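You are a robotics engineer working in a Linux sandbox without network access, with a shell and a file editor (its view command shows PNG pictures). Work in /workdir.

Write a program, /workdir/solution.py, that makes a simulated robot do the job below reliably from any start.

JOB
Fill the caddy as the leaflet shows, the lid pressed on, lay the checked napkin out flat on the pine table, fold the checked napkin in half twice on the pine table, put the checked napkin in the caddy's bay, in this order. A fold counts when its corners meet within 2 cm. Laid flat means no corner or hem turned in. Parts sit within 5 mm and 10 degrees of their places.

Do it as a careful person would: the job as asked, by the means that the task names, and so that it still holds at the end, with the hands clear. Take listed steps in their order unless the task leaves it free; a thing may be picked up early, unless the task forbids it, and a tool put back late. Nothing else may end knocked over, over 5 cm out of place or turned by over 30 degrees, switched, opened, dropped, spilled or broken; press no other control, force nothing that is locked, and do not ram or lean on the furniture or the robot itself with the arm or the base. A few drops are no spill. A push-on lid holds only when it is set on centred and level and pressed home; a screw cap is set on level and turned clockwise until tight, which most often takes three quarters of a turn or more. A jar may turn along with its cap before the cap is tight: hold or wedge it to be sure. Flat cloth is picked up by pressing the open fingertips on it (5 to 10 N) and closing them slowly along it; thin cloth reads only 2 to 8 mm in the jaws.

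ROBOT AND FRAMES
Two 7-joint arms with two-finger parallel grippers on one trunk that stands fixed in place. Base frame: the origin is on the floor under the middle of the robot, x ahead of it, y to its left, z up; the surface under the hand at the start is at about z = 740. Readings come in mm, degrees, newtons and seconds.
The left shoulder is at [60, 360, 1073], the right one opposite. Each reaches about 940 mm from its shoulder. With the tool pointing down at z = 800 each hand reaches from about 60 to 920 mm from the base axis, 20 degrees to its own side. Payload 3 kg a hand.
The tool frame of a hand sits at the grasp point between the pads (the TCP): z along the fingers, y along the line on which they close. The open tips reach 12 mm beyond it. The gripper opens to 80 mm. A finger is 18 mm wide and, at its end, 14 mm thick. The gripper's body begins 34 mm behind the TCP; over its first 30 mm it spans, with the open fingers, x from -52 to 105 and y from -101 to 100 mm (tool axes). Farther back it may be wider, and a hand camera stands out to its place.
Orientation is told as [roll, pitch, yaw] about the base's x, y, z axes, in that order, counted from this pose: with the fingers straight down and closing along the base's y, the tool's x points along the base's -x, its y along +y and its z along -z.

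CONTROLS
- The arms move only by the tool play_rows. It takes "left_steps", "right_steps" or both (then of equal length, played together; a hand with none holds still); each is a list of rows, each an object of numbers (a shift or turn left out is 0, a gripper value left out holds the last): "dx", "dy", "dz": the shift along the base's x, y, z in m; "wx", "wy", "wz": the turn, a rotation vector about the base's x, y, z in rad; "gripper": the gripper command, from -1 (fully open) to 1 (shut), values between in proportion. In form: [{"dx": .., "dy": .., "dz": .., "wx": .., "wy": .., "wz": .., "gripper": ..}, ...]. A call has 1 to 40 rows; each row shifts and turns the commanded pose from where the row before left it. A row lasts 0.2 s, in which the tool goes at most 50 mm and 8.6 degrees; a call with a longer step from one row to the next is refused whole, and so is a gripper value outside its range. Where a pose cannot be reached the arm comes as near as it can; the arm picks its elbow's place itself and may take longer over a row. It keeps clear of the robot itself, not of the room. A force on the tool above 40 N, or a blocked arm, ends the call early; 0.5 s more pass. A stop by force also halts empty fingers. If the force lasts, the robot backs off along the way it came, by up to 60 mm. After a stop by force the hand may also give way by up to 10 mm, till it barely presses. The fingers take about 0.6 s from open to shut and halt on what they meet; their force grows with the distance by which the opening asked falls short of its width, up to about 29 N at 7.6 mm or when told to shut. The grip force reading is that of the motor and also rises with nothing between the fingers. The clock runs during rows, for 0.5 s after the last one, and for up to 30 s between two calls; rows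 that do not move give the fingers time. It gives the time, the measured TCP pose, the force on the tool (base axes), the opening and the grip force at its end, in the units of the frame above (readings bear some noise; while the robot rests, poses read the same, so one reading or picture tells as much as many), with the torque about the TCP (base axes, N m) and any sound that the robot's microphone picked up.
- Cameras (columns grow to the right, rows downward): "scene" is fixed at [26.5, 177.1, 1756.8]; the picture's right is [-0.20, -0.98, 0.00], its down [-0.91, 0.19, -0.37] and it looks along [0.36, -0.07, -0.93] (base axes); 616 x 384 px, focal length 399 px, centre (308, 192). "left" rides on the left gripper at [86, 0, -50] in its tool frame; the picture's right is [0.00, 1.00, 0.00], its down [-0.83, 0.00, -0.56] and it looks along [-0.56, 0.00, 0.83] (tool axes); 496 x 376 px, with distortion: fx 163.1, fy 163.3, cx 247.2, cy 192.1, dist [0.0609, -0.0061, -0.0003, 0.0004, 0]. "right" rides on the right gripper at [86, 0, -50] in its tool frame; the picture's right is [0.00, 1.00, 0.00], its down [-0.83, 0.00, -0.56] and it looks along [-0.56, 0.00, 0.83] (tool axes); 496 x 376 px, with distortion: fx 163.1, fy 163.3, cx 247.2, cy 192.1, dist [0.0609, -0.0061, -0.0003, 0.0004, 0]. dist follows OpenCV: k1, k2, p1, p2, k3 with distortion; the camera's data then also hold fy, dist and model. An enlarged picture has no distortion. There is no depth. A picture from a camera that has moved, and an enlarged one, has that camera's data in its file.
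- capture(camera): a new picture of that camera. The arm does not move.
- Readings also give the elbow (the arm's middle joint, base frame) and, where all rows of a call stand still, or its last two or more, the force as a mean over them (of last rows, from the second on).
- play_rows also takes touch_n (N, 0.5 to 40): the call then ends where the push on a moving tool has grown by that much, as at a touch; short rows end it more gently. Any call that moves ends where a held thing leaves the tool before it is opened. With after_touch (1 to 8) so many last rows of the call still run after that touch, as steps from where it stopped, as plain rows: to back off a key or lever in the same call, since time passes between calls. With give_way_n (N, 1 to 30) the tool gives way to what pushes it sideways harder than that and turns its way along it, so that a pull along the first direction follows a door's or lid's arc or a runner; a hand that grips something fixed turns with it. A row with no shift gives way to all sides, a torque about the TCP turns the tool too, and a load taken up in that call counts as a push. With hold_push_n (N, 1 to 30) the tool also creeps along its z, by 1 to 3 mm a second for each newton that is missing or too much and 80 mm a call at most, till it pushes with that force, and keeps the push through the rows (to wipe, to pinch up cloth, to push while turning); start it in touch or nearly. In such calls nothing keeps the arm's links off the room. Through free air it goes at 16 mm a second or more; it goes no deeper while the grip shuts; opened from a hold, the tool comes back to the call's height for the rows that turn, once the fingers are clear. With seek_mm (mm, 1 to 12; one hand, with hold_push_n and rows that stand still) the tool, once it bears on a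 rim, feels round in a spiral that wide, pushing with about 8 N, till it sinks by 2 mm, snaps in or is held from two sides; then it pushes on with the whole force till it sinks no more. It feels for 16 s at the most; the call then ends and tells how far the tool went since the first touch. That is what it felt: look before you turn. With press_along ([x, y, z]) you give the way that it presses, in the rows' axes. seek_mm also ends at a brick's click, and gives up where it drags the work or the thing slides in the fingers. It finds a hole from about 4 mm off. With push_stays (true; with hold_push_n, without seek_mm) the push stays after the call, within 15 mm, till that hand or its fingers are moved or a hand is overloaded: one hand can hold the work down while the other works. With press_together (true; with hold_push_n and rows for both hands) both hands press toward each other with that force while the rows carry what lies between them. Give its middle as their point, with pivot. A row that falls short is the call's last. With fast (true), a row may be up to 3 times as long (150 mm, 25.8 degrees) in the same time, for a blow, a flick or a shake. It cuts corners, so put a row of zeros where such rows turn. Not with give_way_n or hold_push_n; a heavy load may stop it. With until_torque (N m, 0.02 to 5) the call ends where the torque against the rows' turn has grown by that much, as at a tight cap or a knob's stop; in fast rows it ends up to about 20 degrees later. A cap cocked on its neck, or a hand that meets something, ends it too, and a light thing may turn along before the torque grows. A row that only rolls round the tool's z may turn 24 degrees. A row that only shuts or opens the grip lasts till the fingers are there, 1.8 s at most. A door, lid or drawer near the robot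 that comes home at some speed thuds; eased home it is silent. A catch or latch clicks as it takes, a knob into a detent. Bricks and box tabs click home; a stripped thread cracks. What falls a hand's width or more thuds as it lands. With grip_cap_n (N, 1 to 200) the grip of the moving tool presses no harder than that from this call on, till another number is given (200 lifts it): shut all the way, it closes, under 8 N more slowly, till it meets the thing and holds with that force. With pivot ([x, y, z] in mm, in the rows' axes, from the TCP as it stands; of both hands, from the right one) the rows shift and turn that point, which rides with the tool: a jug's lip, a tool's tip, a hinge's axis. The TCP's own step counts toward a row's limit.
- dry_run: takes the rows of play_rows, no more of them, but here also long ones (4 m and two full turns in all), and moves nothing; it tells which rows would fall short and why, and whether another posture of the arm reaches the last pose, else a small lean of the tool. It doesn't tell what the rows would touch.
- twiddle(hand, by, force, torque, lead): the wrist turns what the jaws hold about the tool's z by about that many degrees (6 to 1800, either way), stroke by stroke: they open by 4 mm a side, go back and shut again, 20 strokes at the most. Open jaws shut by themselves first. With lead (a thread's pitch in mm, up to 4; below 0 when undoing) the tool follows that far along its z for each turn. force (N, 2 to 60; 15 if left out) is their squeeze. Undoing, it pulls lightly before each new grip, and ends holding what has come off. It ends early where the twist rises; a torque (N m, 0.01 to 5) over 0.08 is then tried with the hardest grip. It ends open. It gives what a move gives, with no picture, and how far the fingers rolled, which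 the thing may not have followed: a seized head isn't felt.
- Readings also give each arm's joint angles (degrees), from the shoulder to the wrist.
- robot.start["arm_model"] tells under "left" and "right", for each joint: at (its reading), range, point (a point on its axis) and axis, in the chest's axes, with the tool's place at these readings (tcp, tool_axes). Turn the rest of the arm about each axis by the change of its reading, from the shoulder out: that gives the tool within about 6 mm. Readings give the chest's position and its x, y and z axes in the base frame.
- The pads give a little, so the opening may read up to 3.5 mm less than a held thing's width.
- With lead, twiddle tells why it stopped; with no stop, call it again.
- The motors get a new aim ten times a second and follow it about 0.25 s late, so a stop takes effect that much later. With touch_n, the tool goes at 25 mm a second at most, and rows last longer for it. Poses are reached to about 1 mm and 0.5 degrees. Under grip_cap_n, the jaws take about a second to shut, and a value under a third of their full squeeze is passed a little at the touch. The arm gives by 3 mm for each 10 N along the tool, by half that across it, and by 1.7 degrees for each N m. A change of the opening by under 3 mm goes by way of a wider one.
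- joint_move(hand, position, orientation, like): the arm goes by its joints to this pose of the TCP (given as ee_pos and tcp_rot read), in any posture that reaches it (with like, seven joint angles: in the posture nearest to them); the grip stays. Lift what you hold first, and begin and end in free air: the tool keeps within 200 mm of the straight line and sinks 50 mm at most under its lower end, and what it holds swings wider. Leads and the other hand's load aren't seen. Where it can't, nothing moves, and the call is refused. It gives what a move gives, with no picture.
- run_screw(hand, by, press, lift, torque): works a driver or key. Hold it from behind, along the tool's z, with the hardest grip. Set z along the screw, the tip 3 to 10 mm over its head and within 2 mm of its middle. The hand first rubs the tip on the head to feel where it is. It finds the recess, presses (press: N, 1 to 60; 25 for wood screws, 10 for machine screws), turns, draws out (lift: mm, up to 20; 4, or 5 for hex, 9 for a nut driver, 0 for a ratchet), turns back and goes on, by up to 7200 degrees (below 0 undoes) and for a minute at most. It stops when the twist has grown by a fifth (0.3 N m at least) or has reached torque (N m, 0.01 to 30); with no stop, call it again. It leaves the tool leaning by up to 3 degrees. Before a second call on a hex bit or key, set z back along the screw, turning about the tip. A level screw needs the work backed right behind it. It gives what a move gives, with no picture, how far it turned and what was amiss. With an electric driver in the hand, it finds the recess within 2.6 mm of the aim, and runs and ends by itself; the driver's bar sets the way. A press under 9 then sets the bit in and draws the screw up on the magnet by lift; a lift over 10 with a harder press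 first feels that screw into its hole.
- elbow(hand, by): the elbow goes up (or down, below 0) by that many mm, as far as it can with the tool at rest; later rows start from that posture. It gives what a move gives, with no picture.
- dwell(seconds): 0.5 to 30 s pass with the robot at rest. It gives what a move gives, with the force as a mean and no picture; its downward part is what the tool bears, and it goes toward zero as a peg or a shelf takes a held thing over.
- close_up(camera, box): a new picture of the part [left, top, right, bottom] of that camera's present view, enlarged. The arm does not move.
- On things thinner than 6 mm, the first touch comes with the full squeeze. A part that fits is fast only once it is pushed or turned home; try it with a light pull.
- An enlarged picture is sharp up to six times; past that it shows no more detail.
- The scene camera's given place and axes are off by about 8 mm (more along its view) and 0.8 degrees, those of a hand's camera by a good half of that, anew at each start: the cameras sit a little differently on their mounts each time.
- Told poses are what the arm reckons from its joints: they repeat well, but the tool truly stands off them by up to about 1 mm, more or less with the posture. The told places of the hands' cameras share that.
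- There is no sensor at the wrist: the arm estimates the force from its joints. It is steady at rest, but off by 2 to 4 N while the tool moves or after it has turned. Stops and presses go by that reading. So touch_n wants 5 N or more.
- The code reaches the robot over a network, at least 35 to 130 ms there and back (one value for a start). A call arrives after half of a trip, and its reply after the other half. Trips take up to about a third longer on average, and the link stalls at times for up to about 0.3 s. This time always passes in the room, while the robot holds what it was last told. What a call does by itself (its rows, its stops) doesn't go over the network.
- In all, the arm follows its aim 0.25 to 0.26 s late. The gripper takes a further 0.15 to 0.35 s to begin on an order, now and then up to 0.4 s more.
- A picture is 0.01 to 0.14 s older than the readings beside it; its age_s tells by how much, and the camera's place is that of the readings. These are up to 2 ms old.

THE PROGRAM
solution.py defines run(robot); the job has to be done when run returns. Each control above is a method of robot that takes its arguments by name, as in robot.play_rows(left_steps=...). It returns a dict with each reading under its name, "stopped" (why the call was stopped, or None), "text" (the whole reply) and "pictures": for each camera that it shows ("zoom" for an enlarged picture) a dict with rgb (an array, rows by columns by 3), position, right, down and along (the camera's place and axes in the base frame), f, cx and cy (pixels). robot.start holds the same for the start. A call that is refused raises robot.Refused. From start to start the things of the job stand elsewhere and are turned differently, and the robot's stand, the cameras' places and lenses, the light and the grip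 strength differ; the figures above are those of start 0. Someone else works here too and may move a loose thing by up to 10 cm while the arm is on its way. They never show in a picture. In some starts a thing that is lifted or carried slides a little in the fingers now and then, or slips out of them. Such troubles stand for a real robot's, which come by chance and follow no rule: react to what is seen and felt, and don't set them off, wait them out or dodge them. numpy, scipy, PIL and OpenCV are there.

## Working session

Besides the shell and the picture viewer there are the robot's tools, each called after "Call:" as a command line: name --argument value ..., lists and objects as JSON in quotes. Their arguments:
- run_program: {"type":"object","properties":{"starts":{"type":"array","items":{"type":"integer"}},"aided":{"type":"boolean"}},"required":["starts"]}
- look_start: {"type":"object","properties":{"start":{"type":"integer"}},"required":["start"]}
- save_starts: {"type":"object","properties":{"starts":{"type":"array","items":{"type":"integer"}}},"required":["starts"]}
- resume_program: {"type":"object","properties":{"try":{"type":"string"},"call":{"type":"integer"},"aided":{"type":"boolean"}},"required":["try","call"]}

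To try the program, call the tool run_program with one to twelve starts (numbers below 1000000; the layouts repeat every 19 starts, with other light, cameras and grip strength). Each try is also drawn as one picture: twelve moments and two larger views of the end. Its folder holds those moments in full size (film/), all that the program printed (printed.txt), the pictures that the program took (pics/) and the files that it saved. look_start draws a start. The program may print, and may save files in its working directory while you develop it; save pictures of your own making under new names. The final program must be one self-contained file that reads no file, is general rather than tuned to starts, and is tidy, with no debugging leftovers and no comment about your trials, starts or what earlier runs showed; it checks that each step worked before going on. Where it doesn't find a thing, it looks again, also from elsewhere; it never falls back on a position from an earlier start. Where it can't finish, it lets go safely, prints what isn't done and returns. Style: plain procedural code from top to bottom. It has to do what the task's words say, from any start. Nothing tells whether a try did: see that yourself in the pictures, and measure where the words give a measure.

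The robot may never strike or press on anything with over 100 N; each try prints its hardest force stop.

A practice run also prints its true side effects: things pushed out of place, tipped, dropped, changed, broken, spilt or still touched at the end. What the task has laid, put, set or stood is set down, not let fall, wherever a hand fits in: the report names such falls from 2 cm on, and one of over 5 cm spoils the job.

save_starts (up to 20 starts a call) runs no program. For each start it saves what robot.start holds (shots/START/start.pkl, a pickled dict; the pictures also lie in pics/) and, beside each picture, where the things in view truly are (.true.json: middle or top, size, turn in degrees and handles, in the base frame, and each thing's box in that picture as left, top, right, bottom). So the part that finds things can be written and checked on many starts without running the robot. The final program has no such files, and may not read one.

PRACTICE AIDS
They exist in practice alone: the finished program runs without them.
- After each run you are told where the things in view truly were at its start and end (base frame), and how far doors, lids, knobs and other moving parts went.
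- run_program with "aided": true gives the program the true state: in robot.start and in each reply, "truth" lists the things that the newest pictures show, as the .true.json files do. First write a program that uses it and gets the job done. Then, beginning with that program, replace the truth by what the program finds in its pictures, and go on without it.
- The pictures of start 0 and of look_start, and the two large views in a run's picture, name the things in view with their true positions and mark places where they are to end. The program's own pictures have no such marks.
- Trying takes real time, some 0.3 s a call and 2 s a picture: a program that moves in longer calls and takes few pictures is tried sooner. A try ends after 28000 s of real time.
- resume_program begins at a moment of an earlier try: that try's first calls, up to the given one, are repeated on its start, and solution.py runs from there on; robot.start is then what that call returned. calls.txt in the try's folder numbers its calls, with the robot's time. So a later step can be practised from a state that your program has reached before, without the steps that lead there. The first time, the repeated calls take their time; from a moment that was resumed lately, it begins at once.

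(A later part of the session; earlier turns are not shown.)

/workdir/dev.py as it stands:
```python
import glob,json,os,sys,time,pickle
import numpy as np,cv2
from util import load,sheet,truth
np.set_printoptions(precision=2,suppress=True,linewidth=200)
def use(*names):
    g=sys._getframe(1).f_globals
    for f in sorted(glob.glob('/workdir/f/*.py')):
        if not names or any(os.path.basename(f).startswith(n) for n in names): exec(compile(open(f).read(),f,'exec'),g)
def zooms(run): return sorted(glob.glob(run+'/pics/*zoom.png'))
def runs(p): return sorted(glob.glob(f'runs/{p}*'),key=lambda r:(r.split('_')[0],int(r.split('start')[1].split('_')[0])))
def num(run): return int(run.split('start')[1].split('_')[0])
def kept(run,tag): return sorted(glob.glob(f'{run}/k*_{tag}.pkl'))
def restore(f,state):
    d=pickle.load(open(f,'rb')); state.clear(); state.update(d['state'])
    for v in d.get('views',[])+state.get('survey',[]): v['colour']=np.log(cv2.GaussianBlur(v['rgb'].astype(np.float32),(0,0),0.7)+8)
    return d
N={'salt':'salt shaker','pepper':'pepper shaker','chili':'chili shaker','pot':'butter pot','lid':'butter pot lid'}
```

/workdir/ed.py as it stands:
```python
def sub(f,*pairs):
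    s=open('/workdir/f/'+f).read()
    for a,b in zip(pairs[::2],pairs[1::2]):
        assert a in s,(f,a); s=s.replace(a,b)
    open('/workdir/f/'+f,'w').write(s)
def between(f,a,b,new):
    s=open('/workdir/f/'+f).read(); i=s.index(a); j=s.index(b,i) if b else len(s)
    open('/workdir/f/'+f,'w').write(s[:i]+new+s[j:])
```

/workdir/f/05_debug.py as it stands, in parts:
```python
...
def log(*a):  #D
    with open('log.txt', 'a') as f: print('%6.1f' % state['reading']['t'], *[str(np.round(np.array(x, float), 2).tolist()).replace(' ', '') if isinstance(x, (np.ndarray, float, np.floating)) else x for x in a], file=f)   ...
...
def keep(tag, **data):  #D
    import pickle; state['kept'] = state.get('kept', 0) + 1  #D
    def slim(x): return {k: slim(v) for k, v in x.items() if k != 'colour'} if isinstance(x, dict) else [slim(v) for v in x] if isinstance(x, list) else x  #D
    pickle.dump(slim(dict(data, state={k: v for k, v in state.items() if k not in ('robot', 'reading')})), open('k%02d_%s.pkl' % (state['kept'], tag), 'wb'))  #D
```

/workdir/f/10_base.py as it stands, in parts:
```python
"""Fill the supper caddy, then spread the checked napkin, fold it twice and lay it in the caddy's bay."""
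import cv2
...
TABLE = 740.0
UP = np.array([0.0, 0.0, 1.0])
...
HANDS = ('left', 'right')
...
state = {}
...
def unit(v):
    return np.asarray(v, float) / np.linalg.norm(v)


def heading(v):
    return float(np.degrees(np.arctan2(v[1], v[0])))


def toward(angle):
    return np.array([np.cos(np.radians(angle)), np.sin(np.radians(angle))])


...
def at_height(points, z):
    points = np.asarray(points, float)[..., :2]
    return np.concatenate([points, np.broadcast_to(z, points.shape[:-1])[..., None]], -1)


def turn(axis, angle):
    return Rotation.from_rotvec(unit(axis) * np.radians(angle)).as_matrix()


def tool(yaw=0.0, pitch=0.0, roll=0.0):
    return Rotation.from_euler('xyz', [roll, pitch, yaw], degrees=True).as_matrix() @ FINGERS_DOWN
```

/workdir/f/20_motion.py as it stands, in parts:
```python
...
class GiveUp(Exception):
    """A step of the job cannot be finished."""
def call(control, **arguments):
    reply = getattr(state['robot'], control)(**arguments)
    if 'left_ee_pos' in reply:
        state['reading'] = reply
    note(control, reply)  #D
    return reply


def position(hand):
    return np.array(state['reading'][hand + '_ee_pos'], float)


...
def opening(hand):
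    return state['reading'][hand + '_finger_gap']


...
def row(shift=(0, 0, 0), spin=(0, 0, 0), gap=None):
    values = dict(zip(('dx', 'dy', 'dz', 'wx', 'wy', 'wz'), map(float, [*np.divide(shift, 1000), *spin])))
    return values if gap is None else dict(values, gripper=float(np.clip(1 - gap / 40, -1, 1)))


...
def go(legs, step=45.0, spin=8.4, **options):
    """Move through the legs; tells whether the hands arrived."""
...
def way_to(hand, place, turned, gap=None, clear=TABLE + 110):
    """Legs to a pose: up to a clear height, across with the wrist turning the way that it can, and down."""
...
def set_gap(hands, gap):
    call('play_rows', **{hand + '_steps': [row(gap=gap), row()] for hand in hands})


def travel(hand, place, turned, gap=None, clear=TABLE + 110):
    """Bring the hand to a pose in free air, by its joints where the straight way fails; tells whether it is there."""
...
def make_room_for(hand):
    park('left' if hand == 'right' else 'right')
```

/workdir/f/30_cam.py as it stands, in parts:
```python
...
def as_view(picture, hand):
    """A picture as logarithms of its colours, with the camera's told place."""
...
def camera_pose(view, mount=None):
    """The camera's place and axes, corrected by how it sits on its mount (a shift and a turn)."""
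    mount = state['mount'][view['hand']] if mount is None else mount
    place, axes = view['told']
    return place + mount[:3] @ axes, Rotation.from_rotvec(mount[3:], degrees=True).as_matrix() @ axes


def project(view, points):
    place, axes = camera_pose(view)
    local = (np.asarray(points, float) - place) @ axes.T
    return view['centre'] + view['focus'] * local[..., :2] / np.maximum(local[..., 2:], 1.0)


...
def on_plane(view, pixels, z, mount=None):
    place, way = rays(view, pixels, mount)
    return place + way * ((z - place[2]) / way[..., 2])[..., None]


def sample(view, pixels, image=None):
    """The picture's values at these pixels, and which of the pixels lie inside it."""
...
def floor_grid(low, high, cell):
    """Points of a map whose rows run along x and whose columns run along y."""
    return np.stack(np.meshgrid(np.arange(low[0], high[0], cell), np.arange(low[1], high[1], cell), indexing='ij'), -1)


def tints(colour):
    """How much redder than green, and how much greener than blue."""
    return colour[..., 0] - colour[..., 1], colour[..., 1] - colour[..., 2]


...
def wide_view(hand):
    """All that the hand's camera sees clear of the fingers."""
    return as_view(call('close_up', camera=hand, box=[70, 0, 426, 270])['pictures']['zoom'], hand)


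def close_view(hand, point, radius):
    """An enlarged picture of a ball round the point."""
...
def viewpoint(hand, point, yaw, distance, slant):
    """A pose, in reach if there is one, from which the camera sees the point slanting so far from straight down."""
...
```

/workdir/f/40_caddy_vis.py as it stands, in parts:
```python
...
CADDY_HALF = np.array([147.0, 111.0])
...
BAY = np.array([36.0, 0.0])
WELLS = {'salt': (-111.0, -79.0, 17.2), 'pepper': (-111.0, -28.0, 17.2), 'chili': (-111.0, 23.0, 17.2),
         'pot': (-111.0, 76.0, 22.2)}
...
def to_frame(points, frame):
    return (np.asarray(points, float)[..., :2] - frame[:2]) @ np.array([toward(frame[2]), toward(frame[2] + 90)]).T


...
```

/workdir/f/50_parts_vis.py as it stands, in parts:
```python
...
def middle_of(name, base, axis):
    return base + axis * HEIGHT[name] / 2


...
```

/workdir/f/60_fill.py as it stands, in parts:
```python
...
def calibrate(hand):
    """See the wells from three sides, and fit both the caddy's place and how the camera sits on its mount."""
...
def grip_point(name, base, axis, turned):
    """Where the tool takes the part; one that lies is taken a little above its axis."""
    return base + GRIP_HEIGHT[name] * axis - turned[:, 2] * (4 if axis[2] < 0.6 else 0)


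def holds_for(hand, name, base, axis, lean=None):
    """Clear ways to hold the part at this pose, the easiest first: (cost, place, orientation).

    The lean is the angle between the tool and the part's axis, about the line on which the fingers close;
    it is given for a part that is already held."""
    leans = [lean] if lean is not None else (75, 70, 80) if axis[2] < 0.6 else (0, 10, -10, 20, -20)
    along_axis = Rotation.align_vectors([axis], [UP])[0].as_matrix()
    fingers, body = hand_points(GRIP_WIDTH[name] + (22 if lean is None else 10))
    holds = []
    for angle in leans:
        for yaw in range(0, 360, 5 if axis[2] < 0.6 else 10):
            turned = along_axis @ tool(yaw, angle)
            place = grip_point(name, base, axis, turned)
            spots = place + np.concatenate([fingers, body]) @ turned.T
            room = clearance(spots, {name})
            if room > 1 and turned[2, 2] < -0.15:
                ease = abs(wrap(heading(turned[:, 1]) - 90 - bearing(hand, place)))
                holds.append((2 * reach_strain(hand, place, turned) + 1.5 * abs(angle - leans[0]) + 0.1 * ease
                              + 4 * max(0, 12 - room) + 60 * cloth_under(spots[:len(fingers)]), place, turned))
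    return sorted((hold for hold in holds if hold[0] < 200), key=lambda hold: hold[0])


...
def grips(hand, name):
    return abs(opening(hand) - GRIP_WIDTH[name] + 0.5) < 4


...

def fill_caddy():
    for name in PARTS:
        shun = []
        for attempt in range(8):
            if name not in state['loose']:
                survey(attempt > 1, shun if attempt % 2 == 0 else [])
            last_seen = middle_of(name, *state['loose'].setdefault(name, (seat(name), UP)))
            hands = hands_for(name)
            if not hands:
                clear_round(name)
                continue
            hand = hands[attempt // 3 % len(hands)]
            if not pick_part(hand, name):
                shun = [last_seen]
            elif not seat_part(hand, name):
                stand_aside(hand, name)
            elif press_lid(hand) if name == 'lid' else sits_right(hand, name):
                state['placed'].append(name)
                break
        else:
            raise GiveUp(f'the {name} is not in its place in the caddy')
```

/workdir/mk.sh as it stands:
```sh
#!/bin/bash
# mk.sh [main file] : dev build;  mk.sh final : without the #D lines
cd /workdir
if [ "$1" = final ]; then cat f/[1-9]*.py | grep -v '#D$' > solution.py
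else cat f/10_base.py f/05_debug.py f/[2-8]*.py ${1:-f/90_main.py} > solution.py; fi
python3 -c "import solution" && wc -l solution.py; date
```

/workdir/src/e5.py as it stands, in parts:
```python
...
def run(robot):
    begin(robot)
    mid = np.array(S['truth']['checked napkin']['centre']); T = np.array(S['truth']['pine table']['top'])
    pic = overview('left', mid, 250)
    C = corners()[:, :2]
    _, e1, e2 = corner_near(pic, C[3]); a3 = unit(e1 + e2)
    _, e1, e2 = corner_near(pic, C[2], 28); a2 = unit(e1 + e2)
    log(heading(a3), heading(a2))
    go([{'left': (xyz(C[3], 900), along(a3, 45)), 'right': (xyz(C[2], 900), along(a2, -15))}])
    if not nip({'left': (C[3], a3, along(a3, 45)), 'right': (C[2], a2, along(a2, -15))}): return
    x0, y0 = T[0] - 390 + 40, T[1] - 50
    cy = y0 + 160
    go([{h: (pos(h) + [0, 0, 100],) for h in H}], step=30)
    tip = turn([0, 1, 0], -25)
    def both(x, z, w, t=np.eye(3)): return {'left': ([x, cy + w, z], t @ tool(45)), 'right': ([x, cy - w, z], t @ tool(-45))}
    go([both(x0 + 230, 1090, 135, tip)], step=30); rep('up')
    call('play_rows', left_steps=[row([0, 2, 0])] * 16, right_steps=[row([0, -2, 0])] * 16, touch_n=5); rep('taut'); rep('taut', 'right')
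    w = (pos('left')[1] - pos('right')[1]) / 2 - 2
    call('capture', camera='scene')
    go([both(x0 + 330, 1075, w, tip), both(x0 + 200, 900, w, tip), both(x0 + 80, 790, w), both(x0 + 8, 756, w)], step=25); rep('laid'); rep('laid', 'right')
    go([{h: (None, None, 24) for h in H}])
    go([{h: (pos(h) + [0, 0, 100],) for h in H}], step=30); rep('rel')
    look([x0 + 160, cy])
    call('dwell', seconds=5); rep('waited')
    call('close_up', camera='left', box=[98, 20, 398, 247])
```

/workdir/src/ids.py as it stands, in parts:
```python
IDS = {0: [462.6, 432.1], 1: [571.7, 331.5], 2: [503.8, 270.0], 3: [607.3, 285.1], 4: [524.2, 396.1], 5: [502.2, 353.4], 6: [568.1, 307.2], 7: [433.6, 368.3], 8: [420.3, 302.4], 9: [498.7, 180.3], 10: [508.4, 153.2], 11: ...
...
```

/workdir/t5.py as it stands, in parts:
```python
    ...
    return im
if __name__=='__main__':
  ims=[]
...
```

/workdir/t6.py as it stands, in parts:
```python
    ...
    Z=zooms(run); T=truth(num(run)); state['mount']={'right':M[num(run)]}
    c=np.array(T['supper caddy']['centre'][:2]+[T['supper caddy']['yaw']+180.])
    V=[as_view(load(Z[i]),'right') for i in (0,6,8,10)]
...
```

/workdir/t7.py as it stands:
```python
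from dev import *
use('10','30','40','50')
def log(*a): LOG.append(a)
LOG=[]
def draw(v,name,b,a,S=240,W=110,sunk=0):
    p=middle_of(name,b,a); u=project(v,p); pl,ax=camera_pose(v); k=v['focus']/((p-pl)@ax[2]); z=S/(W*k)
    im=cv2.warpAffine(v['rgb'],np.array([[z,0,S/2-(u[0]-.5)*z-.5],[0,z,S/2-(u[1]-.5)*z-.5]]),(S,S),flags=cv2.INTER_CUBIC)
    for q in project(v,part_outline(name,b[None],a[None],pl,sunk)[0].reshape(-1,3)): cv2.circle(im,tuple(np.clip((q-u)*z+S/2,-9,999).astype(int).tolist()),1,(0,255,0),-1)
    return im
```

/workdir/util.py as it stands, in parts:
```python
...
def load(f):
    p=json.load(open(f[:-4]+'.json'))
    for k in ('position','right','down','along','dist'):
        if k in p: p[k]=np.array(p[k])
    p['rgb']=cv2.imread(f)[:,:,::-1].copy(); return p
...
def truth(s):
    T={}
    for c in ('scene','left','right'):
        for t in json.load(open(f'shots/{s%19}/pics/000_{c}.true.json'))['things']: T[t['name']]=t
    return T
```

View /workdir/v/a.png

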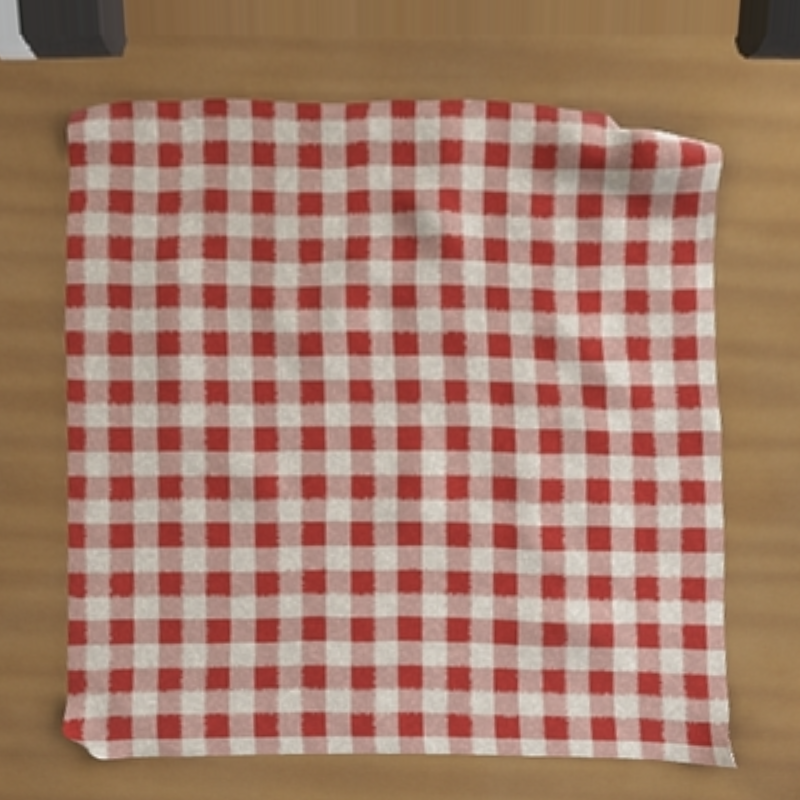

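```bash
cd /workdir && cat > f/70_cloth_vis.py <<'E'
# ---------------------------------------------------------------- finding the napkin

NAPKIN = 320.0
CHECK = NAPKIN / 14
CLOTH_TOP = TABLE + 1.5


def table_edge(views):
    """The x of the table's near edge: the clearest colour step that runs all along it."""
    x, y = state['caddy'][:2]
    grid = floor_grid((x - 380, y - 250), (x - 120, y + 450), 2.0)
    steps = []
    for view in views:
        colour, inside = sample(view, project(view, at_height(grid, TABLE)))
        step = np.linalg.norm(colour[4:] - colour[:-4], axis=-1)
        steps.append(np.where(inside[4:] & inside[:-4], step, -1.0))
    steps = np.max(steps, 0)
    strength = [np.percentile(line[line >= 0], 30) if (line >= 0).mean() > 0.5 else 0 for line in steps]
    return grid[2 + np.argmax(strength), 0, 0]


def disc(radius):
    return cv2.getStructuringElement(cv2.MORPH_ELLIPSE, (2 * radius + 1, 2 * radius + 1))


def napkin_map(view, middle, half, in_bay=False):
    """The napkin as seen from above, in cells of 1 mm, or None: its mask, its outline and how red it is."""
    low = np.round(middle[:2]) - half
    grid = floor_grid(low, low + 2 * half, 1.0)
    pixels = project(view, at_height(grid, CLOTH_TOP + 7 * in_bay))
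    colour, seen = sample(view, pixels)
    for z in (TABLE + 30,) if in_bay else (TABLE, TABLE + 30, TABLE + 70):
        local = to_frame(on_plane(view, pixels, z), state['caddy'])
        if in_bay:
            seen &= np.abs(local - BAY).max(-1) < 125
        else:
            seen &= (np.abs(local) - CADDY_HALF).max(-1) > 2 if z < TABLE + 50 else np.abs(local - WELLS['chili'][:2]).max(-1) > 22
    red, yellow = tints(colour)
    checks = cv2.morphologyEx((seen & (red - yellow > 0.45)).astype(np.uint8), cv2.MORPH_OPEN, disc(1))
    around = seen & (cv2.dilate(checks, disc(22)) == 0) & (cv2.dilate(checks, disc(50)) > 0)
    within = (cv2.morphologyEx(checks, cv2.MORPH_CLOSE, disc(10)) > 0) & (cv2.dilate(checks, disc(2)) == 0)
    if within.sum() < 300 or around.sum() < 300:
        return None
    pale = yellow < (np.median(yellow[around]) + np.median(yellow[within])) / 2
    mask = seen & (pale | (red - yellow > 0.3)) & (cv2.dilate(checks, disc(24)) > 0)
    mask = cv2.morphologyEx(cv2.morphologyEx(mask.astype(np.uint8), cv2.MORPH_CLOSE, disc(1)), cv2.MORPH_OPEN, disc(2))
    outline = max(cv2.findContours(mask, cv2.RETR_EXTERNAL, cv2.CHAIN_APPROX_NONE)[0], key=cv2.contourArea)
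    mask = cv2.drawContours(np.zeros_like(mask), [outline], -1, 1, -1)
    return {'low': low, 'mask': mask.astype(np.float32), 'outline': outline[:, 0, ::-1] + low, 'redness': red,
            'middle': grid[mask > 0].mean(0), 'area': cv2.contourArea(outline),
            'whole': bool(cv2.erode(seen.astype(np.uint8), disc(3), borderValue=0)[mask > 0].all())}


def map_values(cloth, layer, points):
    cells = (points - cloth['low'])[..., ::-1].astype(np.float32)
    return cv2.remap(cloth[layer], cells.reshape(len(cells), -1, 2), None, cv2.INTER_LINEAR).reshape(points.shape[:-1])


def corner_scores(cloth, frames):
    """How much each frame (x, y, turn of the diagonal, skew, two stretches) looks like a true corner, from 0 to 1.

    A true corner has two straight hems, and checks that begin at them. Also tells which hems are red stripes."""
    ways = [frames[:, 4 + k, None] * toward(frames[:, 2] + side * (45 + frames[:, 3])).T for k, side in enumerate((-1, 1))]

    def values(layer, spots):
        return map_values(cloth, layer, frames[:, None, :2] + spots[:, :1] * ways[0][:, None] + spots[:, 1:] * ways[1][:, None])

    squares = floor_grid((0, 0), (4, 4), 1).reshape(-1, 2)
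    squares = np.repeat(squares[squares.sum(1) < 5], 4, 0)
    redness = values('redness', (squares + np.resize([[0.25, 0.25], [0.25, 0.75], [0.75, 0.25], [0.75, 0.75]], squares.shape)) * CHECK / 2)
    redness = (redness - redness.mean(1, keepdims=True)) / (redness.std(1, keepdims=True) + 0.02)
    stripes = np.array([[0, 0], [0, 1], [1, 0], [1, 1]])
    dyed = ((squares + stripes[:, None]) % 2).sum(-1)
    pattern = np.array([0.0, 0.2, 1.0])[dyed]
    pattern = (pattern - pattern.mean(1, keepdims=True)) / pattern.std(1, keepdims=True)
    match = redness @ pattern.T / len(squares)
    along = np.arange(3.0, 40.0, 3.0)
    hem = lambda off: np.concatenate([np.c_[along, 0 * along + off], np.c_[0 * along + off, along]])
    edges = (values('mask', hem(2.5)) - values('mask', hem(-2.5))).reshape(len(frames), 2, -1).mean(2)
    return np.maximum(match.max(1), 0) * np.sqrt(np.maximum(edges, 0).prod(1)), stripes[match.argmax(1)]


def fit_corner(cloth, tip, inward):
    random = np.random.default_rng(1)
    mean, spread = np.array([*tip, inward, 0, 1, 1]), np.array([4, 4, 8, 4, 0.05, 0.05])
    for _ in range(9):
        frames = mean + spread * random.normal(size=(250, 6))
        scores, _ = corner_scores(cloth, frames)
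        scores -= 0.0005 * frames[:, 3] ** 2 + 2 * ((frames[:, 4:] - 1) ** 2).sum(1)
        best = frames[np.argsort(-scores)[:20]]
        mean, spread = best.mean(0), 0.3 * spread + 0.8 * best.std(0)
    score, red_hems = corner_scores(cloth, mean[None])
    return {'tip': mean[:2], 'inward': mean[2], 'score': score[0], 'red_hems': red_hems[0], 'frame': mean}


def outline_corners(cloth):
    """The outline's sharp bends, each fitted as a corner, the truest first."""
    points, arm = cloth['outline'].astype(float), 22
    ahead, behind = np.roll(points, -arm, 0) - points, np.roll(points, arm, 0) - points
    ahead, behind = (way / np.maximum(np.linalg.norm(way, axis=1, keepdims=True), 1) for way in (ahead, behind))
    inward = ahead + behind
    sharp = (ahead * behind).sum(1) - 2 * (map_values(cloth, 'mask', (points + 6 * inward)[:, None])[:, 0] < 0.5)
    corners = []
    while sharp.max() > -0.72 and len(corners) < 12:
        best = np.argmax(sharp)
        corners.append(fit_corner(cloth, points[best] - 2 * unit(inward[best]), heading(inward[best])))
        sharp[np.linalg.norm(points - points[best], axis=1) < 22] = -2
    return sorted(corners, key=lambda corner: -corner['score'])


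E
cat > t17.py <<'E'
from t7 import *
use('70')
def show(cl,corners,S=256,half=None):
    im=cl['im'].copy(); cv2.polylines(im,[(cl['outline']-cl['low'])[:,::-1].astype(np.int32)],True,(0,0,255),1)
    im=np.ascontiguousarray(im[::-1,::-1]); n=len(im)
    P=lambda p: tuple((n-1-(p-cl['low'])[::-1]).astype(int).tolist())
    for c in corners:
        if c['score']<0.3: continue
        col=(0,255,0) if c['score']>0.6 else (0,255,255)
        for s in (-1,1): cv2.line(im,P(c['tip']),P(c['tip']+40*toward(c['inward']+s*(45+c['frame'][3]))),col,2)
        cv2.putText(im,'%d:%d%d'%(c['score']*100,*c['red_hems']),P(c['tip']+[12,45]),0,0.8*n/500,col,2)
    return cv2.resize(im,(S,S),interpolation=cv2.INTER_AREA)
def cmap(v,mid,half,**k):
    cl=napkin_map(v,np.asarray(mid,float),half,**k)
    if cl: cl['im']=sample(v,project(v,at_height(floor_grid(cl['low'],cl['low']+2*half,1.),CLOTH_TOP)),np.ascontiguousarray(v['rgb']))[0]
    return cl
def grid_save(ims,cols,f='v/a.png'):
    while len(ims)%cols: ims.append(ims[0]*0)
    cv2.imwrite(f,np.vstack([np.hstack(ims[i:i+cols]) for i in range(0,len(ims),cols)])[...,::-1])
if __name__=='__main__':
    out=''
    for run in runs('010')+runs('011')+runs('012'):
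        d=restore(kept(run,'survey')[0],state); out+=' %.0f'%(table_edge(d['views'])-truth(num(run))['pine table']['top'][0]+390)
    print(out); print({s:truth(s)['pine table']['top'][:2] for s in range(19)})
    ims=[]; done=set()
    for run in runs('008')+runs('006')+runs('007'):
        s=num(run)
        if s in done: continue
        done.add(s); f=zooms(run)[0]; j=json.load(open(f[:-4]+'.json')); j['rgb']=cv2.imread(f)[...,::-1]; T=truth(s)
        state.update(mount={'left':np.zeros(6)},caddy=np.array([*T['supper caddy']['centre'][:2],90 if s!=15 else 0]))
        t=time.time(); cl=cmap(as_view(j,'left'),T['checked napkin']['centre'],170); cs=outline_corners(cl); im=show(cl,cs); cv2.putText(im,str(s),(3,20),0,.7,(255,255,0),2); ims.append(im)
    print(time.time()-t); grid_save(ims,5)
E
python3 t17.py
```

```text
 -63 -6 -64 -9 -12 -64 -10 -9 -7 -65 100 -9 103 -10 -8 -6 -66 -6 108 -9 -3 -9 -13 -10
{0: [645.0, 250.0], 1: [695.0, 150.0], 2: [745.0, 200.0], 3: [645.0, 150.0], 4: [695.0, 200.0], 5: [745.0, 200.0], 6: [695.0, 150.0], 7: [695.0, 250.0], 8: [695.0, 200.0], 9: [695.0, 100.0], 10: [695.0, 100.0], 11: [695.0, 200.0], 12: [745.0, 250.0], 13: [645.0, 300.0], 14: [745.0, 200.0], 15: [695.0, 150.0], 16: [695.0, 100.0], 17: [695.0, 200.0], 18: [695.0, 150.0]}
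0.2302265167236328
```

View /workdir/v/a.png

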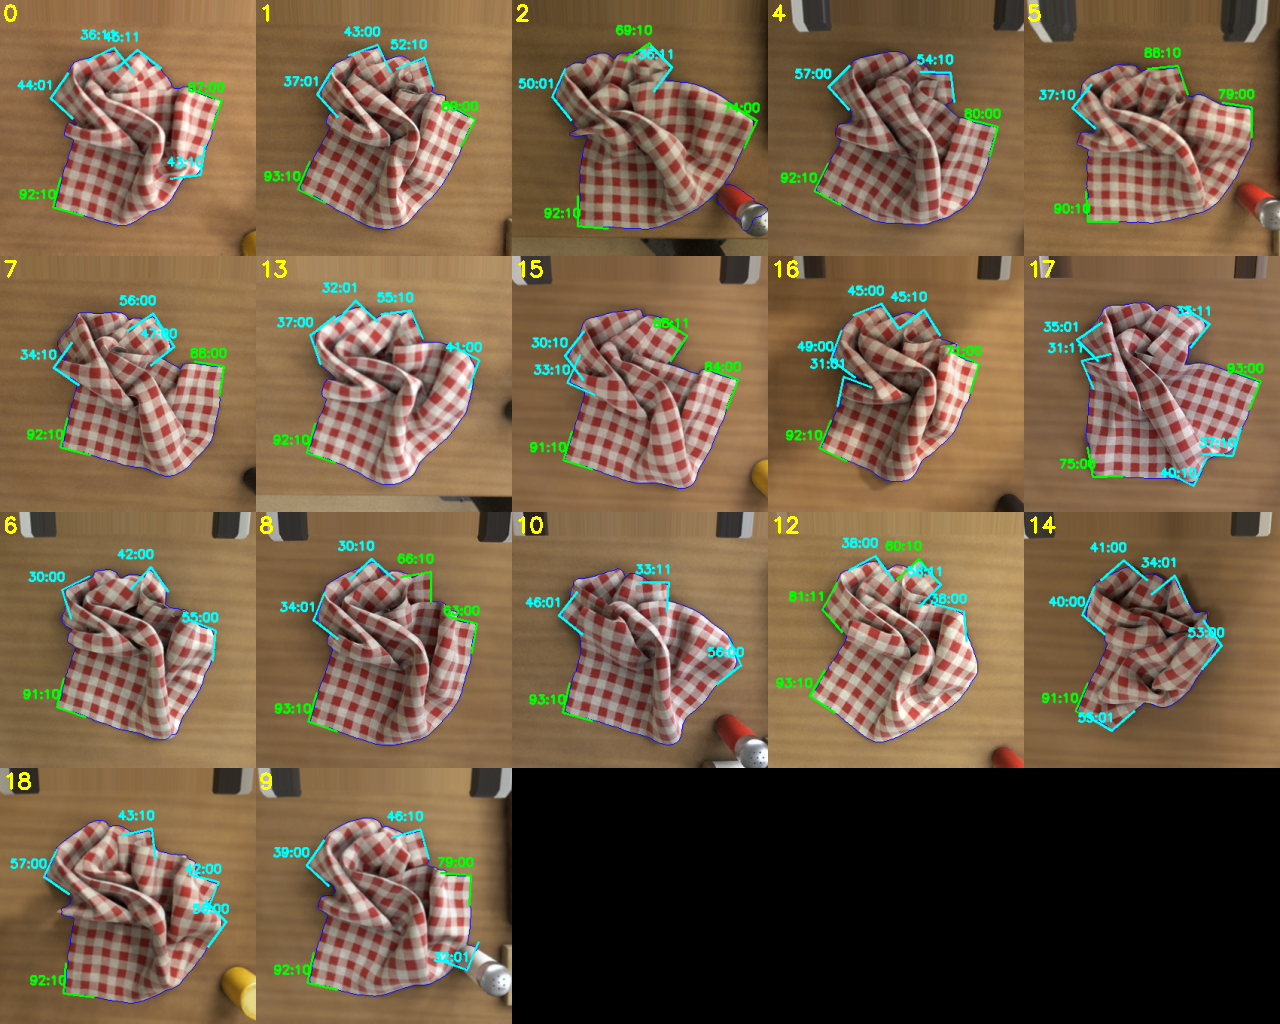

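```bash
cd /workdir && cat src/ids.py | cut -c1-300; python3 - <<'E'
from ed import *
between('70_cloth_vis.py','def table_edge','def disc','')
sub('70_cloth_vis.py',"Also tells which hems are red stripes.","Also tells whether they begin with a red\n    stripe, going along the clockwise hem and along the other.","score, red_hems = corner_scores","score, dyed = corner_scores","'red_hems': red_hems[0]","'dyed': dyed[0]",
"'middle': grid[mask > 0].mean(0),","'eye': camera_pose(view)[0], 'middle': grid[mask > 0].mean(0),")
sub('30_cam.py',"box=[70, 0, 426, 270]","box=[80, 0, 416, 240]")
sub('60_fill.py',"    place = grip_point(name, base, axis, turned)\n    go([{hand: (None, None, gap)}","    state['near'] = min(state['near'], middle_of(name, base, axis)[0])\n    place = grip_point(name, base, axis, turned)\n    go([{hand: (None, None, gap)}",
"def fill_caddy():\n","def fill_caddy():\n    state['near'] = state['caddy'][0] - 190\n")
E
sed -i "s/red_hems/dyed/" t17.py
python3 - <<'E'
from util import truth
print([ (s,round(min([truth(s)[n]['centre'][0] for n in ('salt shaker','pepper shaker','chili shaker','butter pot','butter pot lid')]+[truth(s)['supper caddy']['centre'][0]-190])-truth(s)['pine table']['top'][0]+390)) for s in range(19)])
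E
cat >> f/05_debug.py <<'E'
def cloth_log(tag):  #D
    n = state.get('truth', {}).get('checked napkin', {})  #D
    log('TRUE', tag, str(np.array(n.get('own_corners', [])).astype(int).tolist()).replace(', ', ','), n.get('lies_open'), n.get('top_z'))  #D
E
cat > f/80_napkin.py <<'E'
# ---------------------------------------------------------------- handling the napkin

PINCH_HEIGHT = TABLE + 11


def work_corner():
    """Where the near right corner of the spread napkin is to lie: on the table and clear of caddy and board."""
    return np.array([max(state['near'] + 35, 330), max(state['caddy'][1], state['first caddy'][1]) + 205])


def look_at_napkin(middle):
    """The map of the whole napkin, from above this place or else from places round it."""
    make_room_for('left')
    searches = [middle + way for way in ((0, 250), (150, 0), (0, -250))]
    for _ in range(6):
        go(way_to('left', *viewpoint('left', at_height(middle + [30, 0], TABLE), 0, 375, 10), 80))
        view = wide_view('left')
        cloth = napkin_map(view, middle, 300)
        if cloth and cloth['whole']:
            radius = np.linalg.norm(cloth['outline'] - cloth['middle'], axis=1).max()
            view = close_view('left', at_height(cloth['middle'], TABLE), 0.9 * radius + 20)
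            closer = napkin_map(view, cloth['middle'], int(radius) + 60)
            keep('look', views=[view], middle=cloth['middle']); cloth_log('look')  #D
            return closer if closer and closer['whole'] else cloth
        log('not whole', cloth and cloth['middle'])  #D
        if cloth is None and not searches:
            break
        middle = cloth['middle'] if cloth else searches.pop(0)
    raise GiveUp('the napkin was not found')


def corner_closely(hand, corner):
    """The corner as the hand's camera sees it now in an enlarged picture, or None."""
    view = close_view(hand, at_height(corner['tip'] + 15 * toward(corner['inward']), TABLE), 55)
    cloth = napkin_map(view, corner['tip'], 90)
    keep('corner', views=[view], middle=corner['tip'])  #D
    if cloth is None:
        return None
    fits = [fit_corner(cloth, corner['tip'], corner['inward'])]
    fits += [fit for fit in outline_corners(cloth) if np.linalg.norm(fit['tip'] - corner['tip']) < 20]
    return max(fits, key=lambda fit: fit['score'])


def pinch(grips, gap, shift=False):
    """Press the open fingertips on the cloth and shut them; grips maps hands to (point, orientation).

    With shift, the hands move so that only the finger on the given side sweeps. Tells whether all hold cloth."""
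    hands = list(grips)
    go([{hand: (at_height(point, TABLE + 45), turned, gap) for hand, (point, turned, _) in grips.items()},
        {hand: (at_height(grips[hand][0], TABLE + 20),) for hand in hands}], step=20)
    go([{hand: (at_height(grips[hand][0], PINCH_HEIGHT),) for hand in hands}], step=4)
    count = int(gap // 6)
    call('play_rows', **{hand + '_steps': [row(at_height(grips[hand][2] * gap / 2 / count, 0.0), gap=width)
                                           for width in np.linspace(gap, 0, count + 1)[1:]] + [row()] * 3 for hand in hands})
    go([{hand: (position(hand) + 25 * UP,) for hand in hands}], step=10)
    log('pinch', [opening(hand) for hand in hands])  #D
    return all(opening(hand) > 0.7 for hand in hands)


def release(hands, gap=24):
    set_gap(hands, gap)
    go([{hand: (position(hand) + 20 * UP,) for hand in hands}, {hand: (position(hand) + 100 * UP,) for hand in hands}], step=20)


E
cat > x1.py <<'E'
def layout():
    T = state['truth']; c = T['supper caddy']['centre']; n = T['checked napkin']['centre']
    return min(IDS, key=lambda k: abs(IDS[k][0] - n[0]) + abs(IDS[k][1] - n[1]))

def corner_grip(hand, corner, V):
    a = toward(corner['inward'])
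    if V['across']:
        return corner['tip'] + a * V['depth'], tool(corner['inward']), np.zeros(2)
    return corner['tip'] + a * (V['depth'] - V['gap'] / 2), tool(corner['inward'] + (90 if hand == 'left' else -90)), a

def run(robot):
    state.update(robot=robot, reading=robot.start, placed=[], loose={}, wood={}, mount={hand: np.zeros(6) for hand in HANDS})
    state['truth'] = {t['name']: t for t in robot.start['truth']}
    calibrate('right'); calibrate('left'); state['first caddy'] = state['caddy']
    L = layout()
    A1, A2, D = dict(across=1, depth=12, gap=40), dict(across=1, depth=20, gap=56), dict(across=0, depth=28, gap=42)
    V = {0: A1, 1: A2, 4: D, 5: A1, 7: A2, 15: D, 16: A1, 17: A2, 9: A1, 8: A2}[L]
    fill_caddy(); log('FILLED', L, V)
    w = work_corner()
    cloth = look_at_napkin(w + 150)
    cs = [corner_closely('left', c) or c for c in outline_corners(cloth)[:4]]
    for c in cs: log('corner', c['tip'], c['inward'], c['score'], c['dyed'])
    C = np.array(state['truth']['checked napkin']['own_corners'])[:, :2]
    pair = {h: min(cs, key=lambda c: np.linalg.norm(c['tip'] - C[k])) for h, k in (('left', 3), ('right', 2))}
    for attempt in range(3):
        for h in HANDS:
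            p, R, _ = corner_grip(h, pair[h], V)
            travel(h, at_height(p, TABLE + 80), R, 80, clear=TABLE + 130)
            c = corner_closely(h, pair[h]); log('hover', h, c['tip'] - pair[h]['tip'], c['inward'] - pair[h]['inward'], c['score'])
            if c['score'] > 0.5: pair[h] = c
        if pinch({h: corner_grip(h, pair[h], V) for h in HANDS}, V['gap']): break
        release(HANDS)
    else: return
    yaw = {'left': -45, 'right': 45} if V['across'] else {'left': 45, 'right': -45}
    def both(x, z, half, tilt=0): return {h: (np.array([w[0] + x, w[1] + 160 + s * half, z]), turn((0, 1, 0), -tilt) @ tool(yaw[h])) for h, s in (('left', 1), ('right', -1))}
    go([{h: (position(h) + 100 * UP,) for h in HANDS}], step=30)
    go([both(230, 1090, 140, 25)], step=30)
    call('play_rows', left_steps=[row([0, 2, 0])] * 12, right_steps=[row([0, -2, 0])] * 12, touch_n=5)
    half = (position('left')[1] - position('right')[1]) / 2 - 2
    call('capture', camera='scene'); cloth_log('hang')
    go([both(340, 1075, half, 30), both(200, 900, half, 25), both(80, 790, half), both(8, 755, half)], step=25)
    release(HANDS)
    cloth = look_at_napkin(w + 160)
    cs = [corner_closely('left', {'tip': w + 160 + 160 * np.array(k), 'inward': heading(-np.array(k))}) for k in ((-1, 1), (-1, -1))]
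    # iron the two near corners outward with shut fingers
    ways = {'left': unit([-1, 1]), 'right': unit([-1, -1])}
    tips = {h: cloth['outline'][np.argmax(cloth['outline'] @ ways[h])] for h in HANDS}
    for h in HANDS: travel(h, at_height(tips[h] - 30 * ways[h], TABLE + 50), tool(yaw[h]), 0)
    go([{h: (at_height(position(h), TABLE + 20),) for h in HANDS}, {h: (at_height(position(h), TABLE + 13),) for h in HANDS}], step=8)
    go([{h: (at_height(tips[h] + 15 * ways[h] * [0.6, 1.2], TABLE + 13),) for h in HANDS}], step=5)
    release(HANDS, 0)
    cloth = look_at_napkin(w + 160)
    cs = [corner_closely('left', {'tip': cloth['outline'][np.argmax(cloth['outline'] @ ways[h])].astype(float), 'inward': heading(-ways[h])}) for h in HANDS]
E
python3 - <<'E'
from util import truth
open('ids.py','w').write('IDS = %s\n'%{s:truth(s)['checked napkin']['centre'][:2] for s in range(19)})
E
cat ids.py x1.py > /tmp/main.py; ./mk.sh /tmp/main.py
```

```text
IDS = {0: [462.6, 432.1], 1: [571.7, 331.5], 2: [503.8, 270.0], 3: [607.3, 285.1], 4: [524.2, 396.1], 5: [502.2, 353.4], 6: [568.1, 307.2], 7: [433.6, 368.3], 8: [420.3, 302.4], 9: [498.7, 180.3], 10: [508.4, 153.2], 11: [513.4, 307.5], 12: [523.5, 367.3], 13: [445.1, 502.5], 14: [553.0, 410.6], 15:
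def start_id():
    p = S['robot'].start['left_ee_pos'][:2]
    return min(IDS, key=lambda s: np.linalg.norm(np.subtract(IDS[s], p)))

[(0, 6), (1, 8), (2, 21), (3, 5), (4, 7), (5, 8), (6, 0), (7, 41), (8, 11), (9, 10), (10, 6), (11, 6), (12, 12), (13, 22), (14, 12), (15, 18), (16, 1), (17, 16), (18, 14)]
1166 solution.py
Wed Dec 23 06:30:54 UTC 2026
```

```bash
cd /workdir; ls; wc -l f/*.py; cat mk.sh; cat x1.py; cat ids.py | head -30
```

```text
b.sh
dev.py
ed.py
f
ids.py
kin.py
lg.sh
m.py
mk.sh
mm.py
pics
runs
sheet.py
shots
solution.py
src
start0
t1.py
t10.py
t11.py
t12.py
t13.py
t14.py
t15.py
t16.py
t17.py
t2.py
t3.py
t4.py
t5.py
t6.py
t7.py
t8.py
t9.py
util.py
v
x1.py
   20 f/05_debug.py
   49 f/10_base.py
  131 f/20_motion.py
  114 f/30_cam.py
   97 f/40_caddy_vis.py
  166 f/50_parts_vis.py
  374 f/60_fill.py
   97 f/70_cloth_vis.py
   64 f/80_napkin.py
   10 f/90_main.py
 1122 total
#!/bin/bash
# mk.sh [main file] : dev build;  mk.sh final : without the #D lines
cd /workdir
if [ "$1" = final ]; then cat f/[1-9]*.py | grep -v '#D$' > solution.py
else cat f/10_base.py f/05_debug.py f/[2-8]*.py ${1:-f/90_main.py} > solution.py; fi
python3 -c "import solution" && wc -l solution.py; date
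def layout():
    T = state['truth']; c = T['supper caddy']['centre']; n = T['checked napkin']['centre']
    return min(IDS, key=lambda k: abs(IDS[k][0] - n[0]) + abs(IDS[k][1] - n[1]))

def corner_grip(hand, corner, V):
    a = toward(corner['inward'])
    if V['across']:
        return corner['tip'] + a * V['depth'], tool(corner['inward']), np.zeros(2)
    return corner['tip'] + a * (V['depth'] - V['gap'] / 2), tool(corner['inward'] + (90 if hand == 'left' else -90)), a

def run(robot):
    state.update(robot=robot, reading=robot.start, placed=[], loose={}, wood={}, mount={hand: np.zeros(6) for hand in HANDS})
    state['truth'] = {t['name']: t for t in robot.start['truth']}
    calibrate('right'); calibrate('left'); state['first caddy'] = state['caddy']
    L = layout()
    A1, A2, D = dict(across=1, depth=12, gap=40), dict(across=1, depth=20, gap=56), dict(across=0, depth=28, gap=42)
    V = {0: A1, 1: A2, 4: D, 5: A1, 7: A2, 15: D, 16: A1, 17: A2, 9: A1, 8: A2}[L]
    fill_caddy(); log('FILLED', L, V)
    w = work_corner()
    cloth = look_at_napkin(w + 150)
    cs = [corner_closely('left', c) or c for c in outline_corners(cloth)[:4]]
    for c in cs: log('corner', c['tip'], c['inward'], c['score'], c['dyed'])
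    C = np.array(state['truth']['checked napkin']['own_corners'])[:, :2]
    pair = {h: min(cs, key=lambda c: np.linalg.norm(c['tip'] - C[k])) for h, k in (('left', 3), ('right', 2))}
    for attempt in range(3):
        for h in HANDS:
            p, R, _ = corner_grip(h, pair[h], V)
            travel(h, at_height(p, TABLE + 80), R, 80, clear=TABLE + 130)
            c = corner_closely(h, pair[h]); log('hover', h, c['tip'] - pair[h]['tip'], c['inward'] - pair[h]['inward'], c['score'])
            if c['score'] > 0.5: pair[h] = c
        if pinch({h: corner_grip(h, pair[h], V) for h in HANDS}, V['gap']): break
        release(HANDS)
    else: return
    yaw = {'left': -45, 'right': 45} if V['across'] else {'left': 45, 'right': -45}
    def both(x, z, half, tilt=0): return {h: (np.array([w[0] + x, w[1] + 160 + s * half, z]), turn((0, 1, 0), -tilt) @ tool(yaw[h])) for h, s in (('left', 1), ('right', -1))}
    go([{h: (position(h) + 100 * UP,) for h in HANDS}], step=30)
    go([both(230, 1090, 140, 25)], step=30)
    call('play_rows', left_steps=[row([0, 2, 0])] * 12, right_steps=[row([0, -2, 0])] * 12, touch_n=5)
    half = (position('left')[1] - position('right')[1]) / 2 - 2
    call('capture', camera='scene'); cloth_log('hang')
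    go([both(340, 1075, half, 30), both(200, 900, half, 25), both(80, 790, half), both(8, 755, half)], step=25)
    release(HANDS)
    cloth = look_at_napkin(w + 160)
    cs = [corner_closely('left', {'tip': w + 160 + 160 * np.array(k), 'inward': heading(-np.array(k))}) for k in ((-1, 1), (-1, -1))]
    # iron the two near corners outward with shut fingers
    ways = {'left': unit([-1, 1]), 'right': unit([-1, -1])}
    tips = {h: cloth['outline'][np.argmax(cloth['outline'] @ ways[h])] for h in HANDS}
    for h in HANDS: travel(h, at_height(tips[h] - 30 * ways[h], TABLE + 50), tool(yaw[h]), 0)
    go([{h: (at_height(position(h), TABLE + 20),) for h in HANDS}, {h: (at_height(position(h), TABLE + 13),) for h in HANDS}], step=8)
    go([{h: (at_height(tips[h] + 15 * ways[h] * [0.6, 1.2], TABLE + 13),) for h in HANDS}], step=5)
    release(HANDS, 0)
    cloth = look_at_napkin(w + 160)
    cs = [corner_closely('left', {'tip': cloth['outline'][np.argmax(cloth['outline'] @ ways[h])].astype(float), 'inward': heading(-ways[h])}) for h in HANDS]
IDS = {0: [447.0, 365.0], 1: [534.0, 210.0], 2: [495.0, 226.0], 3: [430.0, 166.0], 4: [549.0, 302.0], 5: [552.0, 244.0], 6: [552.0, 226.0], 7: [533.0, 320.0], 8: [556.0, 272.0], 9: [467.0, 129.0], 10: [534.0, 144.0], 11: [519.0, 258.0], 12: [608.0, 323.0], 13: [402.0, 389.0], 14: [542.0, 312.0], 15: [488.0, 237.0], 16: [554.0, 180.0], 17: [482.0, 320.0], 18: [532.0, 202.0]}
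```

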